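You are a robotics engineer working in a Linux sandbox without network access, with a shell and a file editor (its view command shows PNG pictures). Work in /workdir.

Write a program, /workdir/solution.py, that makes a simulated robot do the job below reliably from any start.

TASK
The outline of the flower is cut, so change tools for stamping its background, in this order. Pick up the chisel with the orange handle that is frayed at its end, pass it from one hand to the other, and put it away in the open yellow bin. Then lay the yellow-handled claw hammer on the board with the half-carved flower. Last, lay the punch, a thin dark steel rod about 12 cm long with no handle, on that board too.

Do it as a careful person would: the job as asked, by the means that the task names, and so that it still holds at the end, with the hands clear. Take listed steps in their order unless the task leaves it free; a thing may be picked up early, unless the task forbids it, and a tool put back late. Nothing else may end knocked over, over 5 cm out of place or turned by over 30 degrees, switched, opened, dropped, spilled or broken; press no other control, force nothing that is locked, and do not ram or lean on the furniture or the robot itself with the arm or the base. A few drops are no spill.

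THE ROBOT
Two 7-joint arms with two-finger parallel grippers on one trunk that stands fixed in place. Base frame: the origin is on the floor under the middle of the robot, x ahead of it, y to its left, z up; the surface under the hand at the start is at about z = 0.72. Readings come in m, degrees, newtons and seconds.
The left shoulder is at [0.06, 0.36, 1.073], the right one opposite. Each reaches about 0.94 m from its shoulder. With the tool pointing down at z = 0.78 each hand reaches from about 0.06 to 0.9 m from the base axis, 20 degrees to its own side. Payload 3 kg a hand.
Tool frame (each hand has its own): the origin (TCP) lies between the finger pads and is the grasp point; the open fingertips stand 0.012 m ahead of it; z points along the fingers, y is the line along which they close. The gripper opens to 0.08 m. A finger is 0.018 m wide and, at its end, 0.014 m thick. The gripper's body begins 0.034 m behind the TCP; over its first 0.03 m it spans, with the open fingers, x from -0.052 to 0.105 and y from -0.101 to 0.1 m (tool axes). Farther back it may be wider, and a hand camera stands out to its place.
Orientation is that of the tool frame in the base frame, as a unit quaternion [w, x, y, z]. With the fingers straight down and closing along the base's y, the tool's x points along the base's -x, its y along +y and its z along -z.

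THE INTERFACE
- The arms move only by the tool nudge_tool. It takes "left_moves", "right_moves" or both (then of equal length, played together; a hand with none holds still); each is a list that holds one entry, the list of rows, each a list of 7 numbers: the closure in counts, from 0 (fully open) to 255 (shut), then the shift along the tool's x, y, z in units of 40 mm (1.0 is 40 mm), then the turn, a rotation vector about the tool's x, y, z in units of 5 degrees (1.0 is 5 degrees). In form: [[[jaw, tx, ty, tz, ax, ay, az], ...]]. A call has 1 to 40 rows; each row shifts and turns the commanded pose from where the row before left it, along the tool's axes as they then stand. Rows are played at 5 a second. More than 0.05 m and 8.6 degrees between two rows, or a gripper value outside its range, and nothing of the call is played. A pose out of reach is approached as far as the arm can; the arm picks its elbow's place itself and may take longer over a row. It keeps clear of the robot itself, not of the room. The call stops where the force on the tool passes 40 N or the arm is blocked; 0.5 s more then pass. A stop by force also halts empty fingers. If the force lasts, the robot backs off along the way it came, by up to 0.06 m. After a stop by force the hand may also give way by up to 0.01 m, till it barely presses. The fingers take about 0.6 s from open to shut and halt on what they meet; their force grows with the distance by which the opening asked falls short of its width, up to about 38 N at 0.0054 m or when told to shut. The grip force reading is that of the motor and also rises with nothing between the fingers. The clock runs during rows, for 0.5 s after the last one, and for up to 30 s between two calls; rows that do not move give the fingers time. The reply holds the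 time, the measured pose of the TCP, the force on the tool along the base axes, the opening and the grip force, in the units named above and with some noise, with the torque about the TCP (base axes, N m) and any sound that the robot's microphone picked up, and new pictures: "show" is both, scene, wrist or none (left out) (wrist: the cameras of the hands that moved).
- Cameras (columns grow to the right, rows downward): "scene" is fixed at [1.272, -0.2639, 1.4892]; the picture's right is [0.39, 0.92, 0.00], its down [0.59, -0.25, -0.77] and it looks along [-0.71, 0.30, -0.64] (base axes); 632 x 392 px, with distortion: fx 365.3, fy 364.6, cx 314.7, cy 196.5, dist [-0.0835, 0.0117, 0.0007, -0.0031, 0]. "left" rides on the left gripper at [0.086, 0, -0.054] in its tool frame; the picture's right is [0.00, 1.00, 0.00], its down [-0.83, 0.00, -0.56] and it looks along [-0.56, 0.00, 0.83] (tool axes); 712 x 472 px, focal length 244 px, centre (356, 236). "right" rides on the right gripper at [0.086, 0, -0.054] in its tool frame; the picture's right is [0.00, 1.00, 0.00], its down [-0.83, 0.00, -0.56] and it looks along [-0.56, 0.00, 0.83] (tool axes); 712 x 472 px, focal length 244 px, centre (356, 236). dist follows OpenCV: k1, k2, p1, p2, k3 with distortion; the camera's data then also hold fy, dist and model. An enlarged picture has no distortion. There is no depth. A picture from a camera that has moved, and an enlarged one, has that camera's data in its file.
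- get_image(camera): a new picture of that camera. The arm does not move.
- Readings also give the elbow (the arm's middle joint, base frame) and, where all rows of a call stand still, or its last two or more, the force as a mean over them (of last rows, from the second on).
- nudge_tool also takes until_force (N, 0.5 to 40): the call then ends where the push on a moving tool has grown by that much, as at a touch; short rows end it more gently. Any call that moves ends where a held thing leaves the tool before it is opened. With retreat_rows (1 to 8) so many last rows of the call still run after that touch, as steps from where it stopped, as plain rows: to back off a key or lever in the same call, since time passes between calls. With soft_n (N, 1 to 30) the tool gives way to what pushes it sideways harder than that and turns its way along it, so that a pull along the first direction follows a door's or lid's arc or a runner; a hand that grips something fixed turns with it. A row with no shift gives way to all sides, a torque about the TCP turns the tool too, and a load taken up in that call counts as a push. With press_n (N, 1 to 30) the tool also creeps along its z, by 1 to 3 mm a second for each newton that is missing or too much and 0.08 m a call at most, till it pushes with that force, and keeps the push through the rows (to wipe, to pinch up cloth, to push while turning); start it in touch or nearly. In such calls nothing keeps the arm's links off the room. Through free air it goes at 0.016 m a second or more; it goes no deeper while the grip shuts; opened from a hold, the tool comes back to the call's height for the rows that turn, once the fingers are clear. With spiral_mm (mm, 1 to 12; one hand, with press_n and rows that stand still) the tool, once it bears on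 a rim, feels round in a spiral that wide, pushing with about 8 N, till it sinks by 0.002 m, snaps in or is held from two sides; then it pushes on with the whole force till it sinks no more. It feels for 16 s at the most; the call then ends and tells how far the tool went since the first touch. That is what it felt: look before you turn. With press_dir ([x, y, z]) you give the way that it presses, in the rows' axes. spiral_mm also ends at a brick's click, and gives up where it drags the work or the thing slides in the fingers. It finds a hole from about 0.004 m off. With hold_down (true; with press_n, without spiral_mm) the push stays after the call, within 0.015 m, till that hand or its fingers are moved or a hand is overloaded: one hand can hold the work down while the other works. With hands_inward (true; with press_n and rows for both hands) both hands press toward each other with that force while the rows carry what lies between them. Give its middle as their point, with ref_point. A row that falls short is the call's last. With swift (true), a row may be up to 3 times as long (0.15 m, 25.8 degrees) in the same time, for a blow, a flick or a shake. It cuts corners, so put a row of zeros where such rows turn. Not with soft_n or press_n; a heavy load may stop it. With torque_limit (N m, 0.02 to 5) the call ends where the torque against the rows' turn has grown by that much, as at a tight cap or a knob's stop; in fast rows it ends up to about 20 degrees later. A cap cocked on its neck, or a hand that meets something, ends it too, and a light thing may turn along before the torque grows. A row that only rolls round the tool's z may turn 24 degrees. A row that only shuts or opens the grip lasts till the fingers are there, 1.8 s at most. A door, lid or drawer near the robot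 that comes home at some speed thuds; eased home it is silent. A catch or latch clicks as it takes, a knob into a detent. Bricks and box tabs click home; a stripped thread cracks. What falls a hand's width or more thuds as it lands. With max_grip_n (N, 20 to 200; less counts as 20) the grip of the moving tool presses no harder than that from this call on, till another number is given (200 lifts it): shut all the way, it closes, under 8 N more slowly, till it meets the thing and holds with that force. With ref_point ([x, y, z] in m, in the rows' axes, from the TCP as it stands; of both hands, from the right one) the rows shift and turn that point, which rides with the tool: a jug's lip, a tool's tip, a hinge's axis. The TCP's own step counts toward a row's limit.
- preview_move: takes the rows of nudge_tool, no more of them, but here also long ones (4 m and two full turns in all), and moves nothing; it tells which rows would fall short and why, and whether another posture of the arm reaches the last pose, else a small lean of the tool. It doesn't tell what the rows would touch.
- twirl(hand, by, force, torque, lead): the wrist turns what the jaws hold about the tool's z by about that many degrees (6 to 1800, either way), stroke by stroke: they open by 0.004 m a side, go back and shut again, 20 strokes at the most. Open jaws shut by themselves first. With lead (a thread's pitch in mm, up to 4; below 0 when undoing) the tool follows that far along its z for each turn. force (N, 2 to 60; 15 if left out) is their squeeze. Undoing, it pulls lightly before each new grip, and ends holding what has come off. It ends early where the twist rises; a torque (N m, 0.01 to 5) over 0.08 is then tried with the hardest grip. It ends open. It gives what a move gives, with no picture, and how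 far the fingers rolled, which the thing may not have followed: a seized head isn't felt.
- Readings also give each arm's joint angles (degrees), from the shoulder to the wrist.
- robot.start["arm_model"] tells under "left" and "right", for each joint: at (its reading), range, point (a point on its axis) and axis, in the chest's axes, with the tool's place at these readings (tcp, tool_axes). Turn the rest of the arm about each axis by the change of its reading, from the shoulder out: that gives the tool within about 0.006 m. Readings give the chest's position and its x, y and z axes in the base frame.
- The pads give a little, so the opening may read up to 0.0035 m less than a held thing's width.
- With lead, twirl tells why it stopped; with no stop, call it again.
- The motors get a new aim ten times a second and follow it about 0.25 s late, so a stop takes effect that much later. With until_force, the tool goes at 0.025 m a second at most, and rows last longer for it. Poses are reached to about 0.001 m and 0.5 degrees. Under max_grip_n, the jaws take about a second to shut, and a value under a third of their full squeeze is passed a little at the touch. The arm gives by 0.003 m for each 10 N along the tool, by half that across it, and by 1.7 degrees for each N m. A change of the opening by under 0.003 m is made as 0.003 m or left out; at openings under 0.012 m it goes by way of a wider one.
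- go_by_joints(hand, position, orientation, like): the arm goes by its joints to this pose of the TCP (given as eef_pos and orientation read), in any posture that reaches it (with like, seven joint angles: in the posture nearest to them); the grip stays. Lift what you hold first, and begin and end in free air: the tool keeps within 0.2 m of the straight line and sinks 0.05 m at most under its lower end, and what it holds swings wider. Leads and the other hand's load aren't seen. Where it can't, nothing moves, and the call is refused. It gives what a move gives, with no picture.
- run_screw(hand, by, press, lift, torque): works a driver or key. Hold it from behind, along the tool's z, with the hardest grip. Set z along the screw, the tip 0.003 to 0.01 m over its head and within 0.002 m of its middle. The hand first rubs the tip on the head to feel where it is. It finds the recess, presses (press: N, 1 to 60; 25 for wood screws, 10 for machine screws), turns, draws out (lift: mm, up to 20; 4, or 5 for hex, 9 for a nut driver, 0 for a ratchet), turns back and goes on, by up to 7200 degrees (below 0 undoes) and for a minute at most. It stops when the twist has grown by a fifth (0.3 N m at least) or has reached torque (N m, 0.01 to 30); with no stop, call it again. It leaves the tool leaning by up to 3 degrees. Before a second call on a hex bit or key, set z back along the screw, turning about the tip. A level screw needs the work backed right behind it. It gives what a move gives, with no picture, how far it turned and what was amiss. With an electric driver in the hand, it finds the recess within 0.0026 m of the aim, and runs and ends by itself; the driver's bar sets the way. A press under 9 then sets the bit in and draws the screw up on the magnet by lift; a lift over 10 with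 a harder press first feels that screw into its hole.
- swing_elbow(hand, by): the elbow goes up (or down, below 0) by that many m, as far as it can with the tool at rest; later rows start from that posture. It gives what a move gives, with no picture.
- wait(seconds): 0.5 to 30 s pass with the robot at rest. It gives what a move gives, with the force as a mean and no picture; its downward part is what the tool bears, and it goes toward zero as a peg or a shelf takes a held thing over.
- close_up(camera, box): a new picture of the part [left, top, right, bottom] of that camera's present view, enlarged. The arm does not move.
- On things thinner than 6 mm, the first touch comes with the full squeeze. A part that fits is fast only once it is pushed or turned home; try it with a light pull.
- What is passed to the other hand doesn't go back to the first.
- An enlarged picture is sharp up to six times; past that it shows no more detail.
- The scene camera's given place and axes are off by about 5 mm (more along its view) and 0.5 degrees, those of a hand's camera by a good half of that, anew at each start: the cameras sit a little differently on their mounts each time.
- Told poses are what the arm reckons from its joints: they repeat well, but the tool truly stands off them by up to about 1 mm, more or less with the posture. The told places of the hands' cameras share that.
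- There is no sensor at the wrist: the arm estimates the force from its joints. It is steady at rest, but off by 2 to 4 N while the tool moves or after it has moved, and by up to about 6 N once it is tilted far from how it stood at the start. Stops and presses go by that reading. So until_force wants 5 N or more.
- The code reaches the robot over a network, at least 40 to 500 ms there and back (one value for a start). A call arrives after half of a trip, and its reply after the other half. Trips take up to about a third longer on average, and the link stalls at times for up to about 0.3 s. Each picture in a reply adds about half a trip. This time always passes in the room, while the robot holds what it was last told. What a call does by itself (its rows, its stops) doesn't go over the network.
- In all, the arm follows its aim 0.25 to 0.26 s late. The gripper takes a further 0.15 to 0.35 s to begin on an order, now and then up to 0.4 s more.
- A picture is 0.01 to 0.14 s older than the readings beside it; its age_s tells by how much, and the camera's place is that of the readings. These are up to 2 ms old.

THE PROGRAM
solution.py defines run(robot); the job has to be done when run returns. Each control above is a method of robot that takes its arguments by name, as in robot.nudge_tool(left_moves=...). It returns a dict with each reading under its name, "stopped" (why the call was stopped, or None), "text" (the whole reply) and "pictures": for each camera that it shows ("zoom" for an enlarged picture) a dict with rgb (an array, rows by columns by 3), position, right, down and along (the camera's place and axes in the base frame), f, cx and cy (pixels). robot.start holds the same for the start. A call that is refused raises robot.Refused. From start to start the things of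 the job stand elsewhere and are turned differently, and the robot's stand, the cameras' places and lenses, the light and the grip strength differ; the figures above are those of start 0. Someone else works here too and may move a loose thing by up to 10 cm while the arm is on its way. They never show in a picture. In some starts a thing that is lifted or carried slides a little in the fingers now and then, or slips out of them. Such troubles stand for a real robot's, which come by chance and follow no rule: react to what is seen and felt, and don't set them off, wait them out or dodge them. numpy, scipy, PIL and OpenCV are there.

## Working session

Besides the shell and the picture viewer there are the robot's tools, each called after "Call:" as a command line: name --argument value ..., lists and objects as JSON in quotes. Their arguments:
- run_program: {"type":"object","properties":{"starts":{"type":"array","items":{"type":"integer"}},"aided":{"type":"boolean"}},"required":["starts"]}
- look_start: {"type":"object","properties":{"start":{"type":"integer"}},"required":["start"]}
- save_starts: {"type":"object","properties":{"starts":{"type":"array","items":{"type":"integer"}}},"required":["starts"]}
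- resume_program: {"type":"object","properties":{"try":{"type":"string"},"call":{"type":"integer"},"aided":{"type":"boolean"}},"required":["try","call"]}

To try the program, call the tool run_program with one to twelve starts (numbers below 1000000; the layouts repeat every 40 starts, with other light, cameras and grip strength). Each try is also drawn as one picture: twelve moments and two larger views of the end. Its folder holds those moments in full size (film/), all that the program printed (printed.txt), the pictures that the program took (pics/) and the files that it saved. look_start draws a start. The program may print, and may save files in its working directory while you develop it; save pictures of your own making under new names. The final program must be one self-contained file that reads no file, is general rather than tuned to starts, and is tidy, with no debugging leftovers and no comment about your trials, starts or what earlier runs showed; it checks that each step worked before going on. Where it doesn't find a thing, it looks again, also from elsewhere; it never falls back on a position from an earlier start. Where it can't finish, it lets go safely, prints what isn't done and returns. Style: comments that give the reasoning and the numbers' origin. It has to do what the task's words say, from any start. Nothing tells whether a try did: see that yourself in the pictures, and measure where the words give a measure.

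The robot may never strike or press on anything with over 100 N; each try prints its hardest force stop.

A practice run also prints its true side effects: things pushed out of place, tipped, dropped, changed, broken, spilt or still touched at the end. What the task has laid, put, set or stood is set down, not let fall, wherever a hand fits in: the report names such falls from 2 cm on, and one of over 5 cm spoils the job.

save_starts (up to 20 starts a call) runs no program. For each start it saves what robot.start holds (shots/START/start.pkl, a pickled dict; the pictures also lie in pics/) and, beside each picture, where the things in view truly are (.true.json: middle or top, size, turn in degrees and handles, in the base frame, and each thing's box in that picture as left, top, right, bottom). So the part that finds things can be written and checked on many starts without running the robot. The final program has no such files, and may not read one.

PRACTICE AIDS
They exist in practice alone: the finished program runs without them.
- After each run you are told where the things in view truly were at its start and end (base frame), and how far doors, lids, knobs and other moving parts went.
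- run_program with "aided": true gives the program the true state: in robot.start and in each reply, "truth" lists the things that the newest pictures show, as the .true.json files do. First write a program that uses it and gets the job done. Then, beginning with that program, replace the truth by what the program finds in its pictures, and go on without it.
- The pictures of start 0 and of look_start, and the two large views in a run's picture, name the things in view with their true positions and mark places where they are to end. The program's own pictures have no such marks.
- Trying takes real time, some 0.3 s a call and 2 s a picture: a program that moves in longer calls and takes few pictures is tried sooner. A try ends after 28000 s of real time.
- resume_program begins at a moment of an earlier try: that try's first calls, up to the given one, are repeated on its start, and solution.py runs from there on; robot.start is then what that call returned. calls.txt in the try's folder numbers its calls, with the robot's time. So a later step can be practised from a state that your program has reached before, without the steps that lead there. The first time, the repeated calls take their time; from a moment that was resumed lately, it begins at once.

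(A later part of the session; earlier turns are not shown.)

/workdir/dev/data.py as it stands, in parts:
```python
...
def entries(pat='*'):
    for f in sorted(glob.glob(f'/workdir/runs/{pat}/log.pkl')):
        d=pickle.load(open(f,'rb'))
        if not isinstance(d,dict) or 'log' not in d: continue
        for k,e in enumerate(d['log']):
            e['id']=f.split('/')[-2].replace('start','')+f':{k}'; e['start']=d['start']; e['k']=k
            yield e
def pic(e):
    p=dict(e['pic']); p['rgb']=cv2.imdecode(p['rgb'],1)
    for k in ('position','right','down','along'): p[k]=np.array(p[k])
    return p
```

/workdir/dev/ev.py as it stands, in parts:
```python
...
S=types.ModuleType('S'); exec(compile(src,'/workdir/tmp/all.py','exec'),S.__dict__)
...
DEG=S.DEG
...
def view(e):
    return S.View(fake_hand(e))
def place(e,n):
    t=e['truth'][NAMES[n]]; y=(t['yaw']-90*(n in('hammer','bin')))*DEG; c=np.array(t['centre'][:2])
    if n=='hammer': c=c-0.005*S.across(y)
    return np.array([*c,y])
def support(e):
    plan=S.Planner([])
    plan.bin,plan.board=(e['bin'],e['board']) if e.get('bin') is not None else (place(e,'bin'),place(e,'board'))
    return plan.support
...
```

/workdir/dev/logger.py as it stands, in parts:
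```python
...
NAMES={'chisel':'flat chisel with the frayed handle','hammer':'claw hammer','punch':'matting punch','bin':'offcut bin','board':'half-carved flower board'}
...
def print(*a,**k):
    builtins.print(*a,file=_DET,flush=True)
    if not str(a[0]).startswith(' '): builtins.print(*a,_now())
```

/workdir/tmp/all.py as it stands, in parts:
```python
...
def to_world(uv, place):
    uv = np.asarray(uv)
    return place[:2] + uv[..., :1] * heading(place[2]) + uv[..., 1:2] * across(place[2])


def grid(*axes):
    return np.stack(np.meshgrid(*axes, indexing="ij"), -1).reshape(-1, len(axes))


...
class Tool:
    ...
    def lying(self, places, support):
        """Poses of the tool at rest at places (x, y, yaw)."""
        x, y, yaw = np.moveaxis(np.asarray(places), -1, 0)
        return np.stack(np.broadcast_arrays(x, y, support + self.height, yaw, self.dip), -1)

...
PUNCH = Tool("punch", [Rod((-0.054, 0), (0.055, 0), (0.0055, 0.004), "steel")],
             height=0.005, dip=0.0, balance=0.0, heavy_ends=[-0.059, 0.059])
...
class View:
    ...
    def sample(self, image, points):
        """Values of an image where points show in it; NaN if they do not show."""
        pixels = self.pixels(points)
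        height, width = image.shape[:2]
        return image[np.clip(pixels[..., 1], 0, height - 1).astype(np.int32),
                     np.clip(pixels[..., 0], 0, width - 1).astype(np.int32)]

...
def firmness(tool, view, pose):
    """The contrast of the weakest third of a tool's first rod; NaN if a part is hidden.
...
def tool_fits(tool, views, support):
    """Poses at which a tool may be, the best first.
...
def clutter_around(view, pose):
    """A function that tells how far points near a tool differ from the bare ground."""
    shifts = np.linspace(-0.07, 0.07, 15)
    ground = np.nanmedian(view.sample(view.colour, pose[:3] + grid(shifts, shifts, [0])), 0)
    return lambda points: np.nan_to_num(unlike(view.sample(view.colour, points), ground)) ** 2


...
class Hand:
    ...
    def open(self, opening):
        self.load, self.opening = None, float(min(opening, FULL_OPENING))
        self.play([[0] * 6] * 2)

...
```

```bash
cd /workdir; cat dev/build.sh dev/exp.sh dev/logger.py dev/ev.py dev/ed.py dev/data.py dev/show.py; cat tmp/x2.py; ls runs | tail -30; df -h /workdir | tail -1
```

```text
#!/bin/bash
cd /workdir
case "$1" in
 stub) cat src/00* src/10* src/20* dev/stub.py src/40* src/50* src/60* > solution.py;;
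 log) cat src/[0-6]*.py dev/logger.py > solution.py;;
 *) cat src/[0-6]*.py > solution.py;;
esac
python3 -m py_compile solution.py && wc -l solution.py
#!/bin/bash
# exp.sh file : logging build with _run() replaced by the experiment
cd /workdir
cat src/[0-6]*.py dev/logger.py $1 > solution.py
python3 -m py_compile solution.py && wc -l solution.py


# ---- development logging ----
import pickle, sys, time
NAMES={'chisel':'flat chisel with the frayed handle','hammer':'claw hammer','punch':'matting punch','bin':'offcut bin','board':'half-carved flower board'}
_LOG=[]; _T={}; _JOB=[]
np.set_printoptions(precision=3,suppress=True,linewidth=200)
def _note(r):
    for t in r.get('truth') or []:
        old=_T.get(t['name'])
        if old and np.linalg.norm(np.array(old['centre'])-t['centre'])>0.004 and not any(h.load and NAMES[h.load.name]==t['name'] for h in _JOB[0].hands) and 'pink' not in t['name'] and 'chip' not in t['name']:
            print('   MOVED',t['name'],old['centre'],old.get('yaw'),'->',t['centre'],t.get('yaw'),t.get('tilt'))
        _T[t['name']]=t
def _now(): return 't=%.0f'%_JOB[0].hands[0].readings['time_s']
def _true(n):
    t=_T.get(NAMES[n])
    if not t: return None
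    y=(t['yaw']-90*(n in('hammer','bin')))*DEG; c=np.array(t['centre'][:2])
    return np.array([*(c-0.005*across(y)*(n=='hammer')),y])
def _err(n,p):
    t=_true(n)
    return '' if t is None else 'err %s'%np.round(np.r_[to_local(p,t)*1000,wrap(p[2]-t[2],np.pi if n in('board','punch') else 2*np.pi)/DEG],1)
def _picture(h):
    r=h.robot.get_image(camera=h.name); _note(r); p=dict(r['pictures'][h.name]); hands=_JOB[0].hands
    for g in hands:
        if g.load and NAMES[g.load.name] in _T:
            t=_T[NAMES[g.load.name]]; e=held_pose(g.pose,g.hold)
            print('   inhand',g.name,g.load.name,'off',g.axes.T@(np.array(t['centre'])-e[:3]),'tilt',t['tilt'],'exp',round(abs(wrap(e[4],np.pi))/DEG),'w',g.width,_now())
    p['rgb']=cv2.imencode('.png',p['rgb'])[1]
    f=sys._getframe(2); why=[]
    while f and len(why)<3: why.append(f.f_code.co_name); f=f.f_back
    _LOG.append(dict(cam=h.name,pic=p,truth=dict(_T),seen=[t['name'] for t in r.get('truth') or []],hands=[dict(q=g.q,pose=g.pose,width=g.width,load=g.load and g.load.name,hold=g.hold and tuple(g.hold)) for g in hands],why='<'.join(why),bin=_JOB[0].plan.bin,board=_JOB[0].plan.board))
    return r['pictures'][h.name]
Hand.picture=_picture
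def _wrap(owner,name,say):
    fn=owner[name] if isinstance(owner,dict) else getattr(owner,name)
    def new(*a,**k):
        out=fn(*a,**k)
        text=say(out,*a,**k)
        if text: print(' ',name,text,_now(),'pic',len(_LOG)-1)
        return out
    owner.__setitem__(name,new) if isinstance(owner,dict) else setattr(owner,name,new)
_G=globals()
_wrap(_G,'find_box',lambda o,box,views,old=None:f"{box.colour} {o} {'' if o is None else _err(box.colour,o)}")
_wrap(_G,'tool_fits',lambda o,tool,views,s:len(views)>1 and tool.name+' '+' | '.join('%s dip %.0f s%.2f f%.2f'%(f.where[:3],f.where[4]/DEG,f.score,np.fmax.reduce([firmness(tool,v,f.where) for v in views])) for f in o[:3:2])+' '+_err(tool.name,place_of(o[0].where))+' true z %s'%(_T.get(NAMES[tool.name]) or {'centre':[0]})['centre'][-1])
def _conf(o,tool,view,pose):
    f=refine(tool,[view],pose)
    return f"{tool.name} {'OK' if o is not None else 'NO'} s{np.nanmean(tool_contrasts(tool,view,f.where[None])):.2f} shown {np.isfinite(tool_contrasts(tool,view,f.where[None])).mean():.2f} d {np.round(to_local(f.where,place_of(pose))*1000,1)} {wrap(f.where[3]-pose[3])/DEG:.1f} {_err(tool.name,place_of(f.where))}"
_wrap(_G,'confirm',_conf)
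_wrap(_G,'station_by_butt',lambda o,h:'%.3f -> %.3f'%(h.hold.station,o.station))
_wrap(_G,'dip_by_handle',lambda o,h,v:'%.0f -> %.0f'%(h.hold.dip/DEG,o.dip/DEG))
_wrap(Job,'hover',lambda g,*a:'None' if g is None else f"{g.hand.name} {g.pose[:3]} yaw {g.pose[3]/DEG:.0f} pitch {g.pose[4]/DEG:.0f} cost {g.cost:.1f} "+(f"st {g.hold.station} depth {g.hold.depth:.4f} open {g.opening:.3f}" if isinstance(g,Grip) else f"DRAG {g.closing} {g.shift}"))
_wrap(Hand,'shut',lambda o,h:f"{h.name} {o}")
_wrap(Hand,'feel',lambda o,h,*way,**k:f"{h.name} {o} dz {h.pose[2]-way[-1][2]:.4f} z {h.pose[2]:.4f} F {h.reading('force')} {k}")
_wrap(Hand,'play',lambda o,h,rows,**k:o and not k and f"{h.name} STOPPED {o[:150]}")
_wrap(Job,'look_at_board',lambda o,s:' '.join(f"{t.name} margin {board_margin(t,p,s.plan.board):.3f}" for t,p in s.laid.items()))
_init=Job.__init__
def _new_init(s,robot):
    _init(s,robot); _JOB.append(s); _note(robot.start)
Job.__init__=_new_init
_run=run
def run(robot):
    t0=time.time()
    try: _run(robot)
    finally:
        print('real',round(time.time()-t0),'cpu',round(time.process_time()),_now())
        pickle.dump(dict(log=_LOG,start={k:v for k,v in robot.start.items() if k!='pictures'}),open('log.pkl','wb'))
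# the details go to a file, so that only setbacks are shown
import builtins
_DET=open('detail.txt','w')
def print(*a,**k):
    builtins.print(*a,file=_DET,flush=True)
    if not str(a[0]).startswith(' '): builtins.print(*a,_now())
import sys,types,importlib.util,glob,time
sys.path[:0]=['/workdir','/workdir/dev']
from data import *
src=''.join(open(f).read() for f in sorted(glob.glob('/workdir/src/[0-6]*.py')))
S=types.ModuleType('S'); exec(compile(src,'/workdir/tmp/all.py','exec'),S.__dict__)
open('/workdir/tmp/all.py','w').write(src)
DEG=S.DEG
def fake_hand(e):
    h=e['hands'][e['cam']=='right']
    return types.SimpleNamespace(picture=lambda:pic(e),pose=h['pose'],axes=S.tool_axes(h['pose']),width=h['width'],hold=h['hold'] and S.Hold(*h['hold']),load=h['load'] and getattr(S,h['load'].upper()))
def view(e):
    return S.View(fake_hand(e))
def place(e,n):
    t=e['truth'][NAMES[n]]; y=(t['yaw']-90*(n in('hammer','bin')))*DEG; c=np.array(t['centre'][:2])
    if n=='hammer': c=c-0.005*S.across(y)
    return np.array([*c,y])
def support(e):
    plan=S.Planner([])
    plan.bin,plan.board=(e['bin'],e['board']) if e.get('bin') is not None else (place(e,'bin'),place(e,'board'))
    return plan.support
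def err(p,t,period=2*np.pi):
    return np.r_[S.to_local(p,t)*1000,S.wrap(p[2]-t[2],period)/DEG]
def draw(v,rgb,tool,pose,col=(0,255,0)):
    for r in tool.rods:
        if r.colour:
            q=v.pixels(S.points_on(pose,np.array([r.start,r.end]))).astype(int)
            cv2.line(rgb,tuple(map(int,q[0])),tuple(map(int,q[1])),col,1); cv2.circle(rgb,tuple(map(int,q[0])),2,col,1)
np.set_printoptions(precision=2,suppress=True,linewidth=200)
def job_at(e):
    """A Job whose hands stand as in a log entry."""
    from scipy.spatial.transform import Rotation
    robot=types.SimpleNamespace(start=dict(e['start']),Refused=Exception)
    job=S.Job(robot)
    for h,d in zip(job.hands,e['hands']):
        r=h.readings; r[h.name+'_joint angles']=np.degrees(d['q']); r[h.name+'_eef_pos']=d['pose'][:3]; r[h.name+'_grip_width']=d['width']
        r[h.name+'_orientation']=np.roll(Rotation.from_matrix(S.tool_axes(d['pose'])).as_quat(),1)
        if d['load']: h.load=getattr(S,d['load'].upper()); h.hold=S.Hold(*d['hold'])
    job.plan.bin,job.plan.board=e['bin'],e['board']
    return job
def sub(p,*pairs):
    s=open(p).read()
    for a,b in zip(pairs[::2],pairs[1::2]):
        assert s.count(a)==1,(p,s.count(a),a)
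        s=s.replace(a,b)
    open(p,'w').write(s)
def cut(p,a,b,new):
    s=open(p).read(); assert s.count(a)==1,(a,s.count(a)); i=s.index(a); j=s.index(b,i) if b else len(s)
    open(p,'w').write(s[:i]+new+s[j:])
import pickle,glob,cv2,numpy as np
NAMES={'chisel':'flat chisel with the frayed handle','hammer':'claw hammer','punch':'matting punch','bin':'offcut bin','board':'half-carved flower board'}
def entries(pat='*'):
    for f in sorted(glob.glob(f'/workdir/runs/{pat}/log.pkl')):
        d=pickle.load(open(f,'rb'))
        if not isinstance(d,dict) or 'log' not in d: continue
        for k,e in enumerate(d['log']):
            e['id']=f.split('/')[-2].replace('start','')+f':{k}'; e['start']=d['start']; e['k']=k
            yield e
def pic(e):
    p=dict(e['pic']); p['rgb']=cv2.imdecode(p['rgb'],1)
    for k in ('position','right','down','along'): p[k]=np.array(p[k])
    return p
import sys; sys.path.insert(0,'/workdir/dev')
from data import *
E=list(entries(sys.argv[1])); ks=list(map(int,sys.argv[2:])); ims=[]
for k in ks:
    im=pic(E[k])['rgb'][:,:,::-1].copy(); cv2.putText(im,f"{k} {E[k]['why']}",(5,18),0,0.55,(255,255,255),2); ims.append(im)
n=2 if len(ims)<=4 else 3
while len(ims)%n: ims.append(0*ims[0])
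m=np.vstack([np.hstack(ims[i:i+n]) for i in range(0,len(ims),n)])
cv2.imwrite('/workdir/tmp/m.png',m)

def _run(robot):
    job=Job(robot); L,R=job.hands; plan=job.plan
    def tr(n,h):
        _note(robot.get_image(camera=h.name)); t=_T[NAMES[n]]; return t
    _note(robot.get_image(camera='scene'))
    plan.bin=_true('bin'); plan.board=_true('board')
    for tool,h,tests in ((PUNCH,L,[(0,90,0),(0,0,0),(0.04,90,20)]),(CHISEL,R,[(-0.04,90,0),(-0.04,180,0),(0.06,90,0)])):
        for station,ang,pitch in tests:
            job.view(_true(tool.name)[:2],0.3); t=tr(tool.name,h); pl=_true(tool.name)
            pose=tool.lying(pl,TABLE); spot=pose[:3]+station*axis_of(pose)+[0,0,tool.width_at(station)/2+TIP]
            poses=np.array([[*spot,y,pitch*DEG] for y in np.arange(-180,181,30)*DEG])
            h.shut()
            i=job.travel(h,raised(poses,0.03),plan.rate(h,poses),poses)
            h.feel(raised(poses[i],-0.012),creep=0.02)
            d=0.04*heading(pl[2]+ang*DEG)
            if ang==90 and d[0]>0: d=-d
            print('pressed',h.reading('force'),h.pose)
            st=h.move([h.pose+[*d,-0.001,0,0]],0.005,DEG); F=h.reading('force')
            h.go(raised(h.pose,0.08)); t2=tr(tool.name,h)
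            print(tool.name,station,ang,pitch,'want',d,'got',np.subtract(t2['centre'],t['centre']),t['yaw'],t2['yaw'],F,st)
    # slide the bin by a side wall
    h=L; job.view(plan.bin[:2],0.4); t=tr('bin',h); b=_true('bin'); h.open(0.03)
    poses=np.array([[*to_world([0,s*(BIN_WIDTH/2-0.002)],b),BIN_RIM-0.015,y,0] for s in (-1,1) for y in b[2]%np.pi+np.array([-2,-1,0,1])*np.pi])
    i=job.travel(h,raised(poses,0.06),plan.rate(h,raised(poses,0.06))); h.feel(poses[i]); h.shut()
    for d in ([-0.06,0],[0.06,0],[0,-0.05],[0,0.05]):
        st=h.move([h.pose+[*d,0,0,0]],0.008,DEG); t2=tr('bin',h); print('bin',d,np.subtract(t2['centre'],t['centre']),t2['yaw']-t['yaw'],t2['tilt'],h.reading('force'),h.width,st)
    h.open(0.03); h.go(raised(h.pose,0.1))
019_start58
019_start59
019_start60
019_start61
019_start62
020_start57
021_start101
021_start63
021_start64
021_start65
021_start66
021_start67
021_start68
021_start69
021_start70
021_start74
021_start76
021_start79
022_start63
022_start64
023_start107
023_start45
023_start51
023_start57
023_start58
023_start59
023_start61
023_start62
023_start67
023_start76
/dev/vda        252G  3.4G   78G   5% /
```

```bash
cd /workdir; cat runs/023_start67/detail.txt | cut -c1-220 | tail -90
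```

```text
  hover right [ 0.788 -0.365  0.739] yaw 101 pitch 15 cost 1.4 st -0.04 depth 0.0030 open 0.051 t=58 pic 5
  confirm chisel OK s0.64 shown 1.00 d [8.2 6.1] -0.9 err [5.5 1.7 0. ] t=58 pic 6
  confirm chisel OK s0.68 shown 0.88 d [ 0.6 -0. ] 0.1 err [6.1 1.6 0.1] t=60 pic 7
  feel right False dz -0.0000 z 0.7389 F [-0.1 -0.9  1.1] {'creep': 0.005} t=64 pic 7
  shut right 0.0288 t=66 pic 7
   inhand right chisel off [0.007 0.    0.004] tilt 10 exp 3 w 0.0288 t=68
  station_by_butt -0.040 -> -0.040 t=68 pic 8
   inhand right chisel off [0.006 0.    0.004] tilt 87 exp 90 w 0.0288 t=83
  station_by_butt -0.040 -> -0.034 t=83 pic 9
  feel left False dz 0.0005 z 0.9953 F [-0.4 -0.1  0.1] {} t=87 pic 9
  shut left 0.0044 t=89 pic 9
   inhand left chisel off [0.    0.    0.002] tilt 91 exp 90 w 0.0032 t=98
  find_box bin [0.663 0.245 3.022] err [-5.9 -3.   0.1] t=98 pic 10
  feel left True dz 0.0229 z 0.9124 F [-0.4  0.6  0.5] {'creep': 0.04} t=110 pic 10
  feel left False dz 0.0000 z 0.8823 F [-1.5  1.1  0.7] {'force': 14} t=117 pic 10
  feel left False dz -0.0004 z 0.8133 F [-0.2  0.1  0.6] {'force': 12, 'creep': 0.006} t=122 pic 10
   MOVED flat chisel with the frayed handle [0.594, 0.236, 0.974] -69.0 -> [0.668, 0.229, 0.736] 16.0 167
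  tool_fits chisel [0.668 0.23  0.738] dip 3 s0.61 f0.71 | [0.675 0.26  0.836] dip -64 s0.29 f0.51 err [0.6 0.5 0.8] true z 0.736 t=132 pic 12
  find_box bin [0.659 0.245 3.013] err [-1.3 -1.9 -0.3] t=132 pic 12
  tool_fits hammer [0.899 0.035 0.734] dip 0 s0.69 f0.85 | [0.899 0.035 0.734] dip 0 s0.69 f0.85 err [ 0.4 -1.3  0.1] true z 0.734 t=153 pic 14
  hover right [0.819 0.018 0.737] yaw 192 pitch 24 cost 2.1 st -0.08 depth 0.0030 open 0.051 t=170 pic 14
  confirm hammer OK s0.69 shown 0.73 d [-1.5  0.1] -0.6 err [-1.1 -1.1 -0.5] t=170 pic 15
  confirm hammer OK s0.66 shown 0.61 d [1.3 0.3] -0.7 err [ 0.2 -0.9 -1.2] t=172 pic 16
  feel right False dz -0.0002 z 0.7365 F [-1.2  0.1  2.2] {'creep': 0.005} t=176 pic 16
  shut right 0.028 t=178 pic 16
   inhand right hammer off [-0.006 -0.005 -0.055] tilt 55 exp 0 w 0.0272 t=191
  find_box board None  t=191 pic 17
  feel right True dz 0.0490 z 0.7687 F [-2.   2.3 -1.4] {'force': 12, 'creep': 0.049} t=198 pic 17
  feel right True dz 0.0484 z 0.7681 F [-1.5  1.4 -1.3] {'force': 12, 'creep': 0.049} t=201 pic 17
Once more: the hammer does not come to lie.
   inhand right hammer off [-0.005 -0.006  0.012] tilt 6 exp 6 w 0.0272 t=204
  find_box board [ 0.597 -0.259  1.554] err [3.  1.2 0. ] t=204 pic 18
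   inhand right hammer off [-0.005 -0.006  0.012] tilt 1 exp 0 w 0.0272 t=212
  find_box board [ 0.596 -0.261  1.546] err [ 5.3  0.3 -0.4] t=212 pic 19
  feel right True dz 0.0486 z 0.7683 F [-0.7 -1.4 -5.8] {'force': 12, 'creep': 0.049} t=219 pic 19
  feel right True dz 0.0486 z 0.7683 F [-1.2 -1.9 -7. ] {'force': 12, 'creep': 0.049} t=222 pic 19
Once more: the hammer does not come to lie.
  feel right True dz 0.0484 z 0.7501 F [-0.5  1.2 -1.8] {'force': 12, 'creep': 0.049} t=233 pic 19
  feel right True dz 0.0485 z 0.7502 F [-1.2  0.3 -1.2] {'force': 12, 'creep': 0.049} t=237 pic 19
Once more: the hammer does not come to lie.
Once more: the hammer slipped out of the fingers.
   MOVED claw hammer [0.603, -0.26, 0.831] -1.0 -> [0.668, -0.264, 0.749] 84.0 2
   MOVED half-carved flower board [0.596, -0.256, 0.729] -91.0 -> [0.593, -0.259, 0.729] -90.0 0
  tool_fits hammer [ 0.667 -0.272  0.746] dip 3 s0.63 f0.72 | [ 0.609 -0.264  0.752] dip 0 s0.33 f0.76 err [-0.4 -3.1 -0. ] true z 0.749 t=247 pic 21
  hover right [ 0.599 -0.265  0.753] yaw 166 pitch 0 cost 4.6 st -0.068 depth 0.0030 open 0.054 t=258 pic 21
  confirm hammer OK s0.67 shown 0.66 d [0.  1.1] -0.4 err [-0.4 -2.  -0.5] t=258 pic 22
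  confirm hammer OK s0.68 shown 0.54 d [-4.   1.1] 2.3 err [-4.3 -0.8  1.8] t=260 pic 23
  feel right False dz 0.0001 z 0.7528 F [-0.9 -2.1  1.2] {'creep': 0.005} t=265 pic 23
  shut right 0.028 t=267 pic 23
   inhand right hammer off [-0.006 -0.005 -0.029] tilt 29 exp 0 w 0.028 t=279
  find_box board None  t=279 pic 24
  feel right True dz 0.0367 z 0.7567 F [-0.7 -0.4 -4.8] {'force': 12, 'creep': 0.049} t=288 pic 24
   MOVED claw hammer [0.591, -0.283, 0.884] 179.0 -> [0.59, -0.275, 0.752] 178.0 1
  find_box board [ 0.595 -0.261  1.568] err [ 1.3  2.  -0.1] t=295 pic 25
  confirm hammer OK s0.63 shown 1.00 d [-2.2 -1.8] -0.1 err [-3.4 -2.5  0.3] t=295 pic 25
  look_at_board hammer margin 0.013 t=295 pic 25
  tool_fits punch [0.933 0.271 0.725] dip 0 s0.69 f0.57 | [0.933 0.271 0.725] dip 0 s0.67 f0.49 err [-0.3  2.1  0. ] true z 0.725 t=301 pic 27
  hover None t=301 pic 27
  hover left [0.888 0.215 0.744] yaw -50 pitch -20 cost 117.4 DRAG 0.03 [0. 0.] t=326 pic 27
  feel left True dz 0.0084 z 0.7452 F [ 0.3 -0.4  1.2] {'creep': 0.014} t=330 pic 27
  feel left False dz 0.0026 z 0.7448 F [-0.4 -0.3  4.8] {'force': 20} t=331 pic 27
Once more: the punch lay where no hand could take it.
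   MOVED matting punch [0.931, 0.271, 0.725] -101.0 -> [0.909, 0.253, 0.725] -101.0 0
  tool_fits punch [0.911 0.253 0.725] dip 0 s0.73 f0.64 | [0.909 0.541 0.725] dip 0 s0.43 f0.00 err [-0.4  1.7  0.4] true z 0.725 t=349 pic 29
  hover None t=349 pic 29
  hover left [0.912 0.326 0.744] yaw -180 pitch 20 cost 9.7 DRAG 0.0 [-0.056  0.083] t=369 pic 29
  feel left True dz 0.0079 z 0.7447 F [ 0.3  0.4 -0.5] {'creep': 0.014} t=373 pic 29
  feel left False dz 0.0033 z 0.7450 F [0.1 0.7 3.9] {'force': 20} t=374 pic 29
  feel left False dz -0.0004 z 0.7446 F [ 1.  -1.2  4. ] {'force': 20} t=380 pic 29
Once more: the punch lay where no hand could take it.
   MOVED matting punch [0.909, 0.253, 0.725] -101.0 -> [0.856, 0.334, 0.725] -101.0 0
   MOVED gouge [0.846, 0.403, 0.732] -179.0 -> [0.818, 0.473, 0.733] -173.0 123
   MOVED narrow chisel [0.881, 0.451, 0.732] -174.0 -> [0.867, 0.505, 0.732] -166.0 114
  tool_fits punch [0.854 0.334 0.725] dip 0 s0.74 f0.71 | [0.829 0.548 0.725] dip 0 s0.44 f0.00 err [ 0.7 -1.5  0.3] true z 0.725 t=386 pic 31
  tool_fits punch [0.856 0.334 0.725] dip 0 s0.72 f0.61 | [0.856 0.334 0.725] dip 0 s0.70 f0.54 err [ 0.1  0.1 -0.2] true z 0.725 t=393 pic 33
  hover left [0.86  0.354 0.735] yaw -116 pitch 10 cost 1.8 st -0.022 depth 0.0104 open 0.040 t=404 pic 33
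  confirm punch OK s0.72 shown 1.00 d [0.9 0.8] -0.2 err [ 1.   0.9 -0.4] t=404 pic 34
  confirm punch OK s0.56 shown 1.00 d [ 1.6 -0.6] -1.5 err [ 2.6  0.3 -1.9] t=406 pic 35
  feel left False dz 0.0004 z 0.7356 F [ 0.4 -0.2  0.8] {'creep': 0.005} t=410 pic 35
  shut left 0.0096 t=412 pic 35
   inhand left punch off [ 0.    -0.001  0.002] tilt 5 exp 0 w 0.0096 t=426
  find_box board [ 0.596 -0.257  1.575] err [-2.6  3.1  0.2] t=426 pic 36
  feel left True dz 0.0386 z 0.7568 F [ 0.1 -0.4 -0.2] {'force': 8, 'creep': 0.049} t=434 pic 36
   MOVED matting punch [0.541, -0.201, 0.849] -90.0 -> [0.539, -0.2, 0.743] -90.0 0
  find_box board [ 0.596 -0.257  1.575] err [-2.5  3.1  0.2] t=445 pic 37
  confirm hammer OK s0.72 shown 1.00 d [ 5.5 -1.5] 0.0 err [ 2.1 -3.   0.3] t=445 pic 37
  confirm punch OK s0.86 shown 1.00 d [-2.9  2. ] -0.1 err [-1.4  2.9  0.3] t=445 pic 37
  look_at_board hammer margin 0.014 punch margin 0.028 t=445 pic 37
The job is done.
real 1737 cpu 119 t=449
```

```bash
cd /workdir; cat > tmp/c1.py <<'E'
import sys; sys.path.insert(0,'/workdir/dev')
from ev import *
E=list(entries('023_start67'))
out=[]
for k in (26,28):
    e=E[k]; v=view(e); pl=place(E[k+1],'punch'); pose=S.PUNCH.lying(pl,S.TABLE)
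    cl=S.clutter_around(v,pose)
    xs=np.arange(1.05,0.7,-0.001); ys=np.arange(0.55,0.1,-0.001)
    P=S.grid(xs,ys,[0.73])
    m=cl(P).reshape(len(xs),len(ys))
    rgb=v.sample(pic(e)['rgb'],P).reshape(len(xs),len(ys),3)[:,:,::-1]
    out.append(np.hstack([rgb,np.dstack([m*255]*3).astype(np.uint8)]))
cv2.imwrite('tmp/m.png',cv2.resize(np.vstack(out),None,fx=1.4,fy=1.4))
for n,t in E[28]['truth'].items(): print(n,t['centre'],t.get('size'),t.get('yaw'))
E
python3 tmp/c1.py
```

```text
flat chisel with the frayed handle [0.668, 0.23, 0.736] [0.211, 0.038, 0.038] 16.0
offcut bin [0.657, 0.244, 0.783] [0.15, 0.235, 0.125] -98.0
claw hammer [0.59, -0.275, 0.752] [0.128, 0.307, 0.029] 178.0
half-carved flower board [0.593, -0.26, 0.729] [0.378, 0.183, 0.018] -90.0
matting punch [0.909, 0.253, 0.725] [0.118, 0.01, 0.01] -101.0
wood chip [0.62, 0.395, 0.721] [0.02, 0.007, 0.002] -161.0
pencil [0.655, 0.51, 0.724] [0.172, 0.008, 0.008] 93.0
gouge [0.846, 0.403, 0.732] [0.211, 0.03, 0.03] -179.0
practice blank [0.545, 0.6, 0.729] [0.28, 0.15, 0.018] 92.0
narrow chisel [0.881, 0.451, 0.732] [0.211, 0.03, 0.03] -174.0
wrapped sweet [0.821, -0.048, 0.726] [0.049, 0.026, 0.011] 140.0
diamond honing plate [0.87, 0.575, 0.728] [0.2, 0.075, 0.016] -180.0
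pink table cover [0.691, -0.225, 0.699] None None
folded sanding pad [0.788, -0.219, 0.724] None None
wooden mallet [0.85, 0.705, 0.75] [0.307, 0.115, 0.061] -178.0
```

View /workdir/tmp/m.png

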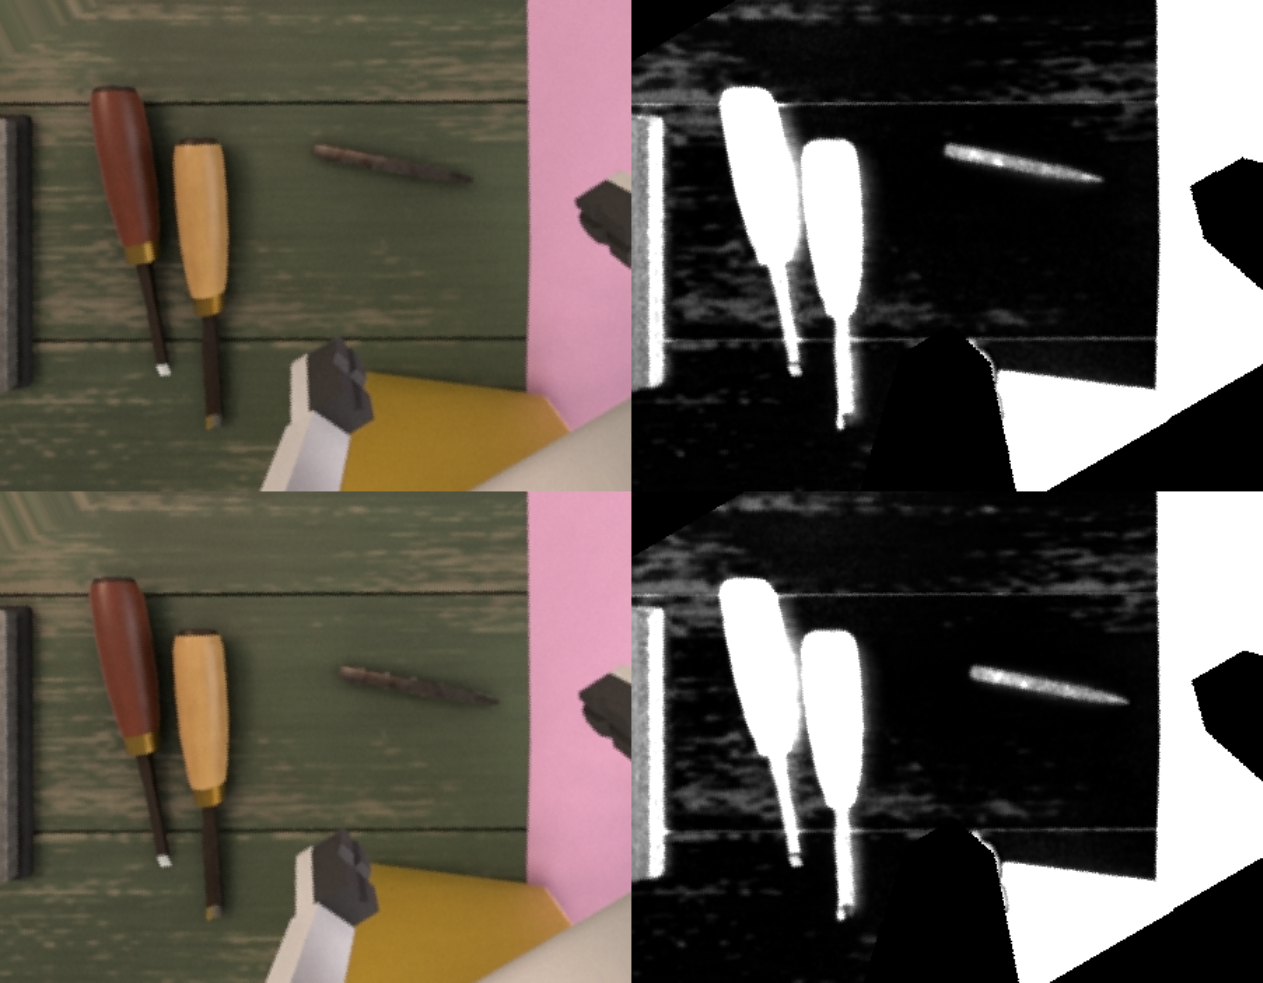

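```bash
cd /workdir; grep -n "punch" runs/023_start59/detail.txt | cut -c1-230; cat > tmp/c2.py <<'E'
import sys; sys.path.insert(0,'/workdir/dev')
from ev import *
E=list(entries('023_start59'))
for e in E: print(e['k'],e['why'],e['cam'])
E
python3 tmp/c2.py
```

```text
36:  tool_fits punch [0.859 0.54  0.725] dip 0 s0.58 f0.51 | [0.777 0.54  0.725] dip 0 s0.55 f0.11 err [ 152.2 -207.1   58.9] true z 0.725 t=200 pic 20
38:  confirm punch OK s0.59 shown 1.00 d [-4.1 -0.6] 0.0 err [ 150.6 -211.    58.9] t=211 pic 21
39:  confirm punch OK s0.57 shown 1.00 d [ 8.3 -0.6] -0.7 err [ 155.4 -204.2   58.2] t=212 pic 22
41:Once more: the fingers came down on something by the punch.
42:  tool_fits punch [0.755 0.302 0.727] dip 10 s0.61 f0.45 | [0.86  0.538 0.733] dip 6 s0.55 f0.44 err [ 1.6  4.4 -2. ] true z 0.725 t=220 pic 24
43:  tool_fits punch [0.759 0.3   0.735] dip -4 s0.65 f0.51 | [0.761 0.299 0.725] dip 0 s0.63 f0.56 err [-1.8  2.7  0.1] true z 0.725 t=227 pic 26
45:  confirm punch OK s0.71 shown 1.00 d [ 2.5 -0.6] 0.0 err [0.7 2.1 0.1] t=237 pic 27
46:  confirm punch OK s0.66 shown 1.00 d [ 1.3 -0.8] -0.2 err [ 2.   1.3 -0.1] t=238 pic 28
49:   inhand left punch off [-0.001 -0.001  0.011] tilt 4 exp 0 w 0.0095 t=255
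52:   MOVED matting punch [0.552, -0.219, 0.82] 95.0 -> [0.552, -0.219, 0.744] 95.0 0
55:  confirm punch OK s0.80 shown 1.00 d [-6.3  1.2] 0.4 err [-4.4  0.4  0.2] t=272 pic 30
56:  look_at_board hammer margin 0.012 punch margin 0.030 t=272 pic 30
0 view<survey<persist left
1 view<survey<persist left
2 view<survey<persist right
3 view<survey<persist right
4 view<two_views<search right
5 two_views<search<locate right
6 pick<stow_chisel<persist right
7 pick<stow_chisel<persist right
8 station_by_butt<new<stow_chisel right
9 station_by_butt<new<hand_over right
10 put_in_bin<stow_chisel<persist left
11 view<two_views<search left
12 two_views<search<stow_chisel left
13 view<two_views<search left
14 two_views<search<locate left
15 pick<lay<persist left
16 pick<lay<persist left
17 lay<persist<work left
18 view<look_at_board<new right
19 view<two_views<search left
20 two_views<search<locate left
21 pick<lay<persist left
22 pick<lay<persist left
23 view<two_views<search left
24 two_views<search<locate left
25 view<two_views<search left
26 two_views<search<locate left
27 pick<lay<persist left
28 pick<lay<persist left
29 lay<persist<work left
30 view<look_at_board<new right
```

```bash
cd /workdir; python3 dev/show.py 023_start59 1 19 20 21 25 27
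```

```text
(no output)
```

View /workdir/tmp/m.png

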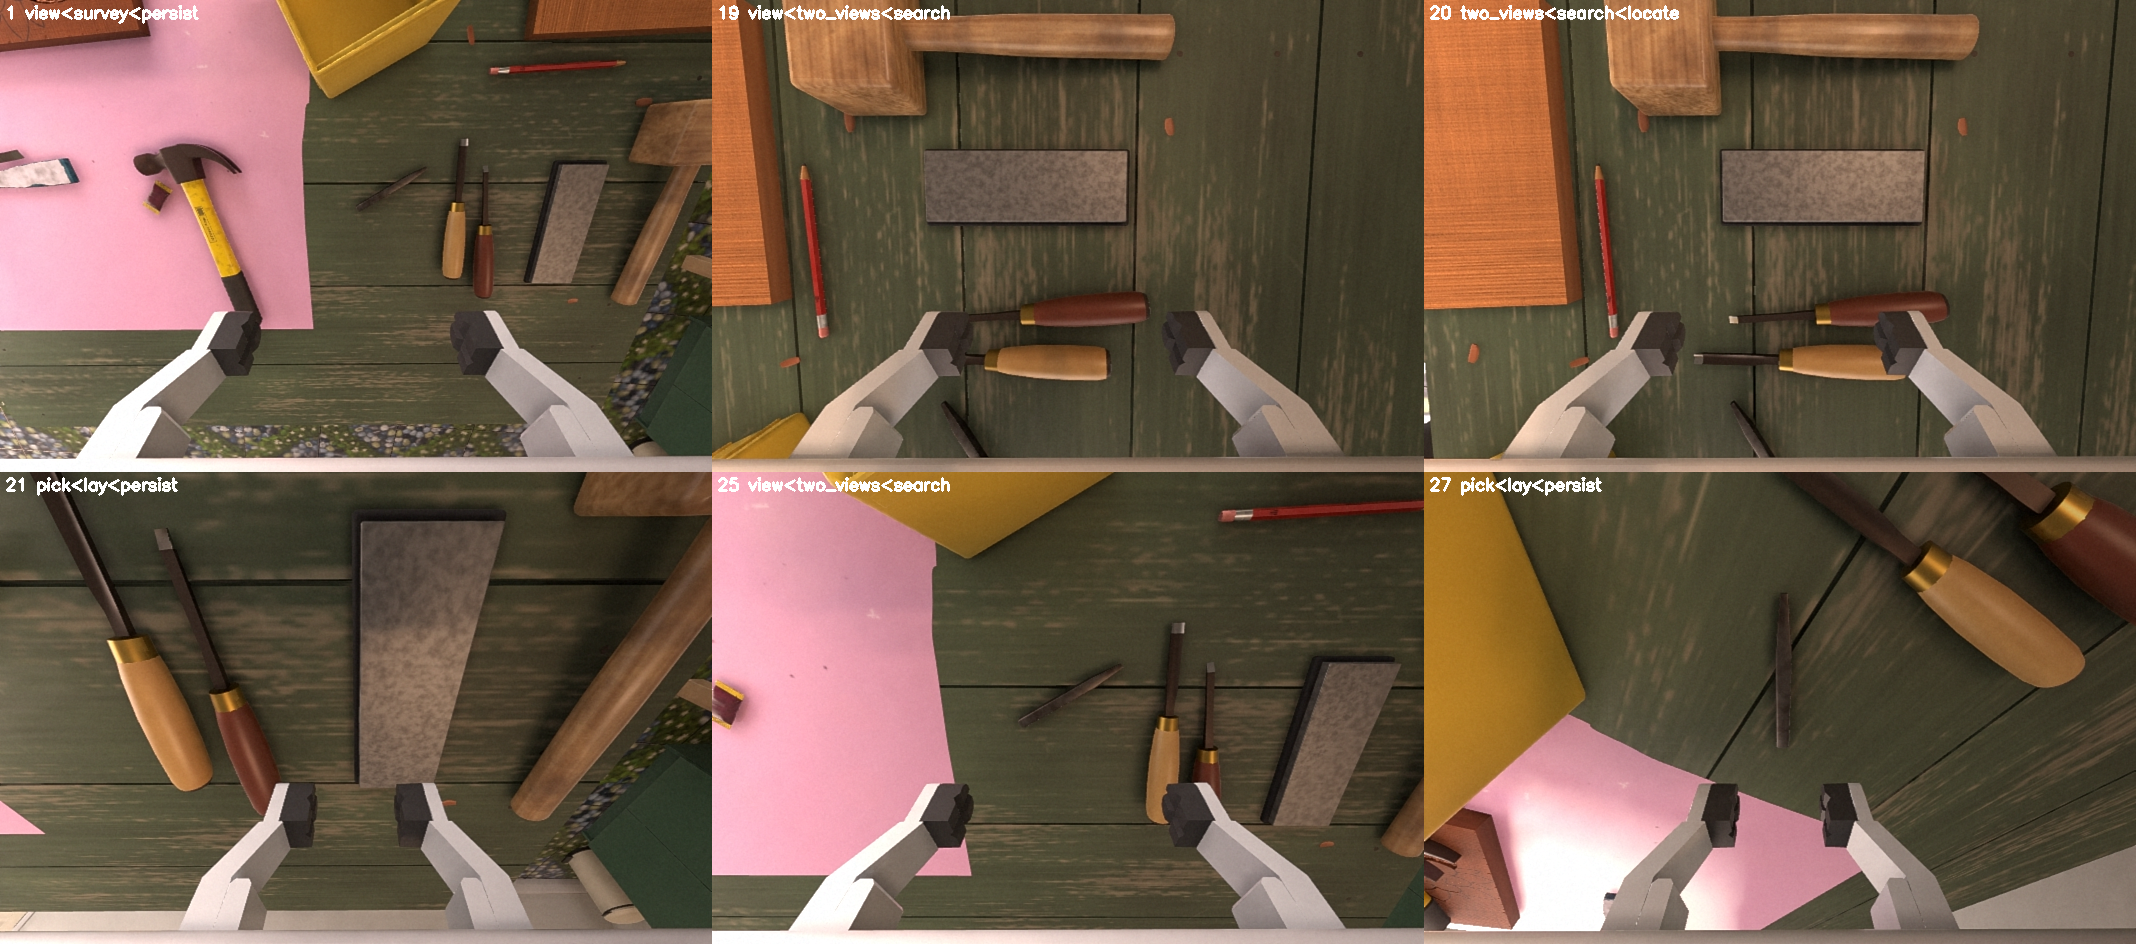

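```bash
cd /workdir; cat > tmp/c3.py <<'E'
import sys; sys.path.insert(0,'/workdir/dev')
from ev import *
import pickle
rows=[]; cols=[]
for e in entries('02[13]_*'):
    if not e['why'].startswith(('view','two_views')) or e['cam']!='left': continue
    if NAMES['punch'] not in e['truth'] or any(h['load'] for h in e['hands']): continue
    v=view(e)
    t=e['truth'].get('diamond honing plate')
    if t:
        pl=np.array([*t['centre'][:2],t['yaw']*DEG])
        P=S.to_world(S.grid(np.linspace(-.08,.08,9),[-.02,0,.02]),pl); c=v.sample(v.colour,np.c_[P,np.full(len(P),0.736)])
        cols+=list(c[np.isfinite(c[:,0])])
    if 'survey' not in e['why'] and v.origin[0]<0.7: continue
    try: sup=support(e)
    except KeyError: continue
    for f in S.tool_fits(S.PUNCH,[v],sup)[:4]:
        fm=S.firmness(S.PUNCH,v,f.where)
        if f.score>0.42 and fm>0.3:
            d=np.linalg.norm(f.where[:2]-place(e,'punch')[:2])
            near=min(e['truth'].values(),key=lambda t:np.linalg.norm(np.array(t['centre'][:2])-f.where[:2]))['name']
            rows.append((e['id'],f.where,f.score,fm,d,near))
            if d>0.02: print(e['id'],e['why'],f.where[:2],'s%.2f f%.2f'%(f.score,fm),near,flush=True)
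pickle.dump(rows,open('tmp/punchfits.pkl','wb'))
cols=np.array(cols); print(len(cols),np.percentile(cols,[2,16,50,84,98],axis=0))
T=np.array([(r[2],r[3]) for r in rows if r[4]<0.02]); print(len(T),np.percentile(T,[0,5,50,100],axis=0))
E
time python3 tmp/c3.py
```

```text
021_101:1 view<survey<persist [0.98 0.13] s0.46 f0.33 matting punch
021_101:1 view<survey<persist [0.98 0.13] s0.44 f0.34 matting punch
021_64:0 view<survey<persist [0.33 0.37] s0.48 f0.38 wood chip
021_65:1 view<survey<persist [0.97 0.16] s0.50 f0.45 claw hammer
021_67:18 view<search<locate [0.83 0.17] s0.46 f0.36 matting punch
021_68:1 view<survey<persist [0.71 0.18] s0.49 f0.41 matting punch
021_69:0 view<survey<persist [0.53 0.13] s0.44 f0.31 offcut bin
021_70:1 view<survey<persist [0.87 0.06] s0.57 f0.47 claw hammer
021_70:1 view<survey<persist [0.87 0.07] s0.53 f0.45 claw hammer
021_70:16 view<search<locate [0.54 0.13] s0.54 f0.44 offcut bin
023_107:0 view<survey<persist [0.33 0.35] s0.42 f0.31 wood chip
023_107:1 view<survey<persist [0.9  0.17] s0.50 f0.41 matting punch
023_107:1 view<survey<persist [0.9  0.17] s0.49 f0.42 matting punch
023_107:14 two_views<search<locate [0.82 0.17] s0.46 f0.32 matting punch
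023_107:21 view<two_views<search [0.91 0.55] s0.45 f0.35 diamond honing plate
023_107:21 view<two_views<search [0.91 0.55] s0.45 f0.37 diamond honing plate
023_45:0 view<survey<persist [0.6  0.19] s0.47 f0.37 offcut bin
023_45:0 view<survey<persist [0.59 0.19] s0.45 f0.37 offcut bin
023_45:1 view<survey<persist [ 0.97 -0.01] s0.48 f0.38 claw hammer
023_45:1 view<survey<persist [ 0.97 -0.01] s0.46 f0.37 claw hammer
023_51:18 view<two_views<search [1.02 0.06] s0.51 f0.42 matting punch
023_51:19 two_views<search<locate [0.86 0.49] s0.52 f0.37 diamond honing plate
023_57:0 view<survey<persist [ 0.57 -0.23] s0.78 f0.52 flat chisel with the frayed handle
023_57:0 view<survey<persist [0.7 0.6] s0.54 f0.47 narrow chisel
023_57:22 two_views<search<locate [0.73 0.22] s0.44 f0.33 matting punch
023_57:22 two_views<search<locate [0.73 0.22] s0.44 f0.34 matting punch
023_57:25 view<two_views<search [0.87 0.16] s0.47 f0.36 matting punch
023_58:0 view<survey<persist [0.31 0.35] s0.45 f0.34 wood chip
023_58:0 view<survey<persist [0.31 0.35] s0.45 f0.31 wood chip
023_58:13 view<two_views<search [0.83 0.17] s0.44 f0.35 matting punch
023_58:13 view<two_views<search [1.02 0.11] s0.44 f0.38 claw hammer
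023_58:23 view<two_views<search [1.02 0.09] s0.45 f0.38 matting punch
023_59:0 view<survey<persist [0.31 0.34] s0.50 f0.38 wood chip
023_59:0 view<survey<persist [0.31 0.35] s0.50 f0.33 wood chip
023_59:19 view<two_views<search [0.86 0.54] s0.46 f0.34 diamond honing plate
023_59:19 view<two_views<search [0.78 0.54] s0.44 f0.31 diamond honing plate
023_59:20 two_views<search<locate [0.86 0.54] s0.66 f0.60 diamond honing plate
023_59:20 two_views<search<locate [0.86 0.54] s0.66 f0.60 diamond honing plate
023_59:20 two_views<search<locate [0.78 0.54] s0.66 f0.51 diamond honing plate
023_59:23 view<two_views<search [0.86 0.54] s0.61 f0.47 diamond honing plate
023_59:23 view<two_views<search [0.81 0.54] s0.56 f0.37 diamond honing plate
023_59:23 view<two_views<search [0.86 0.54] s0.56 f0.47 diamond honing plate
023_59:23 view<two_views<search [0.8  0.54] s0.56 f0.49 diamond honing plate
023_61:1 view<survey<persist [0.82 0.12] s0.45 f0.31 matting punch
023_62:0 view<survey<persist [0.5  0.14] s0.49 f0.39 offcut bin
023_62:0 view<survey<persist [0.5  0.14] s0.49 f0.38 offcut bin
023_67:32 view<two_views<search [0.86 0.55] s0.52 f0.30 diamond honing plate
1751 [[0.03 0.06 4.47]
 [0.08 0.08 4.58]
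 [0.1  0.1  4.73]
 [0.13 0.13 4.87]
 [0.21 0.18 5.  ]]
217 [[0.54 0.31]
 [0.59 0.4 ]
 [0.7  0.57]
 [0.86 0.78]]
real	1m45.557s
user	1m36.655s
sys	0m8.663s
```

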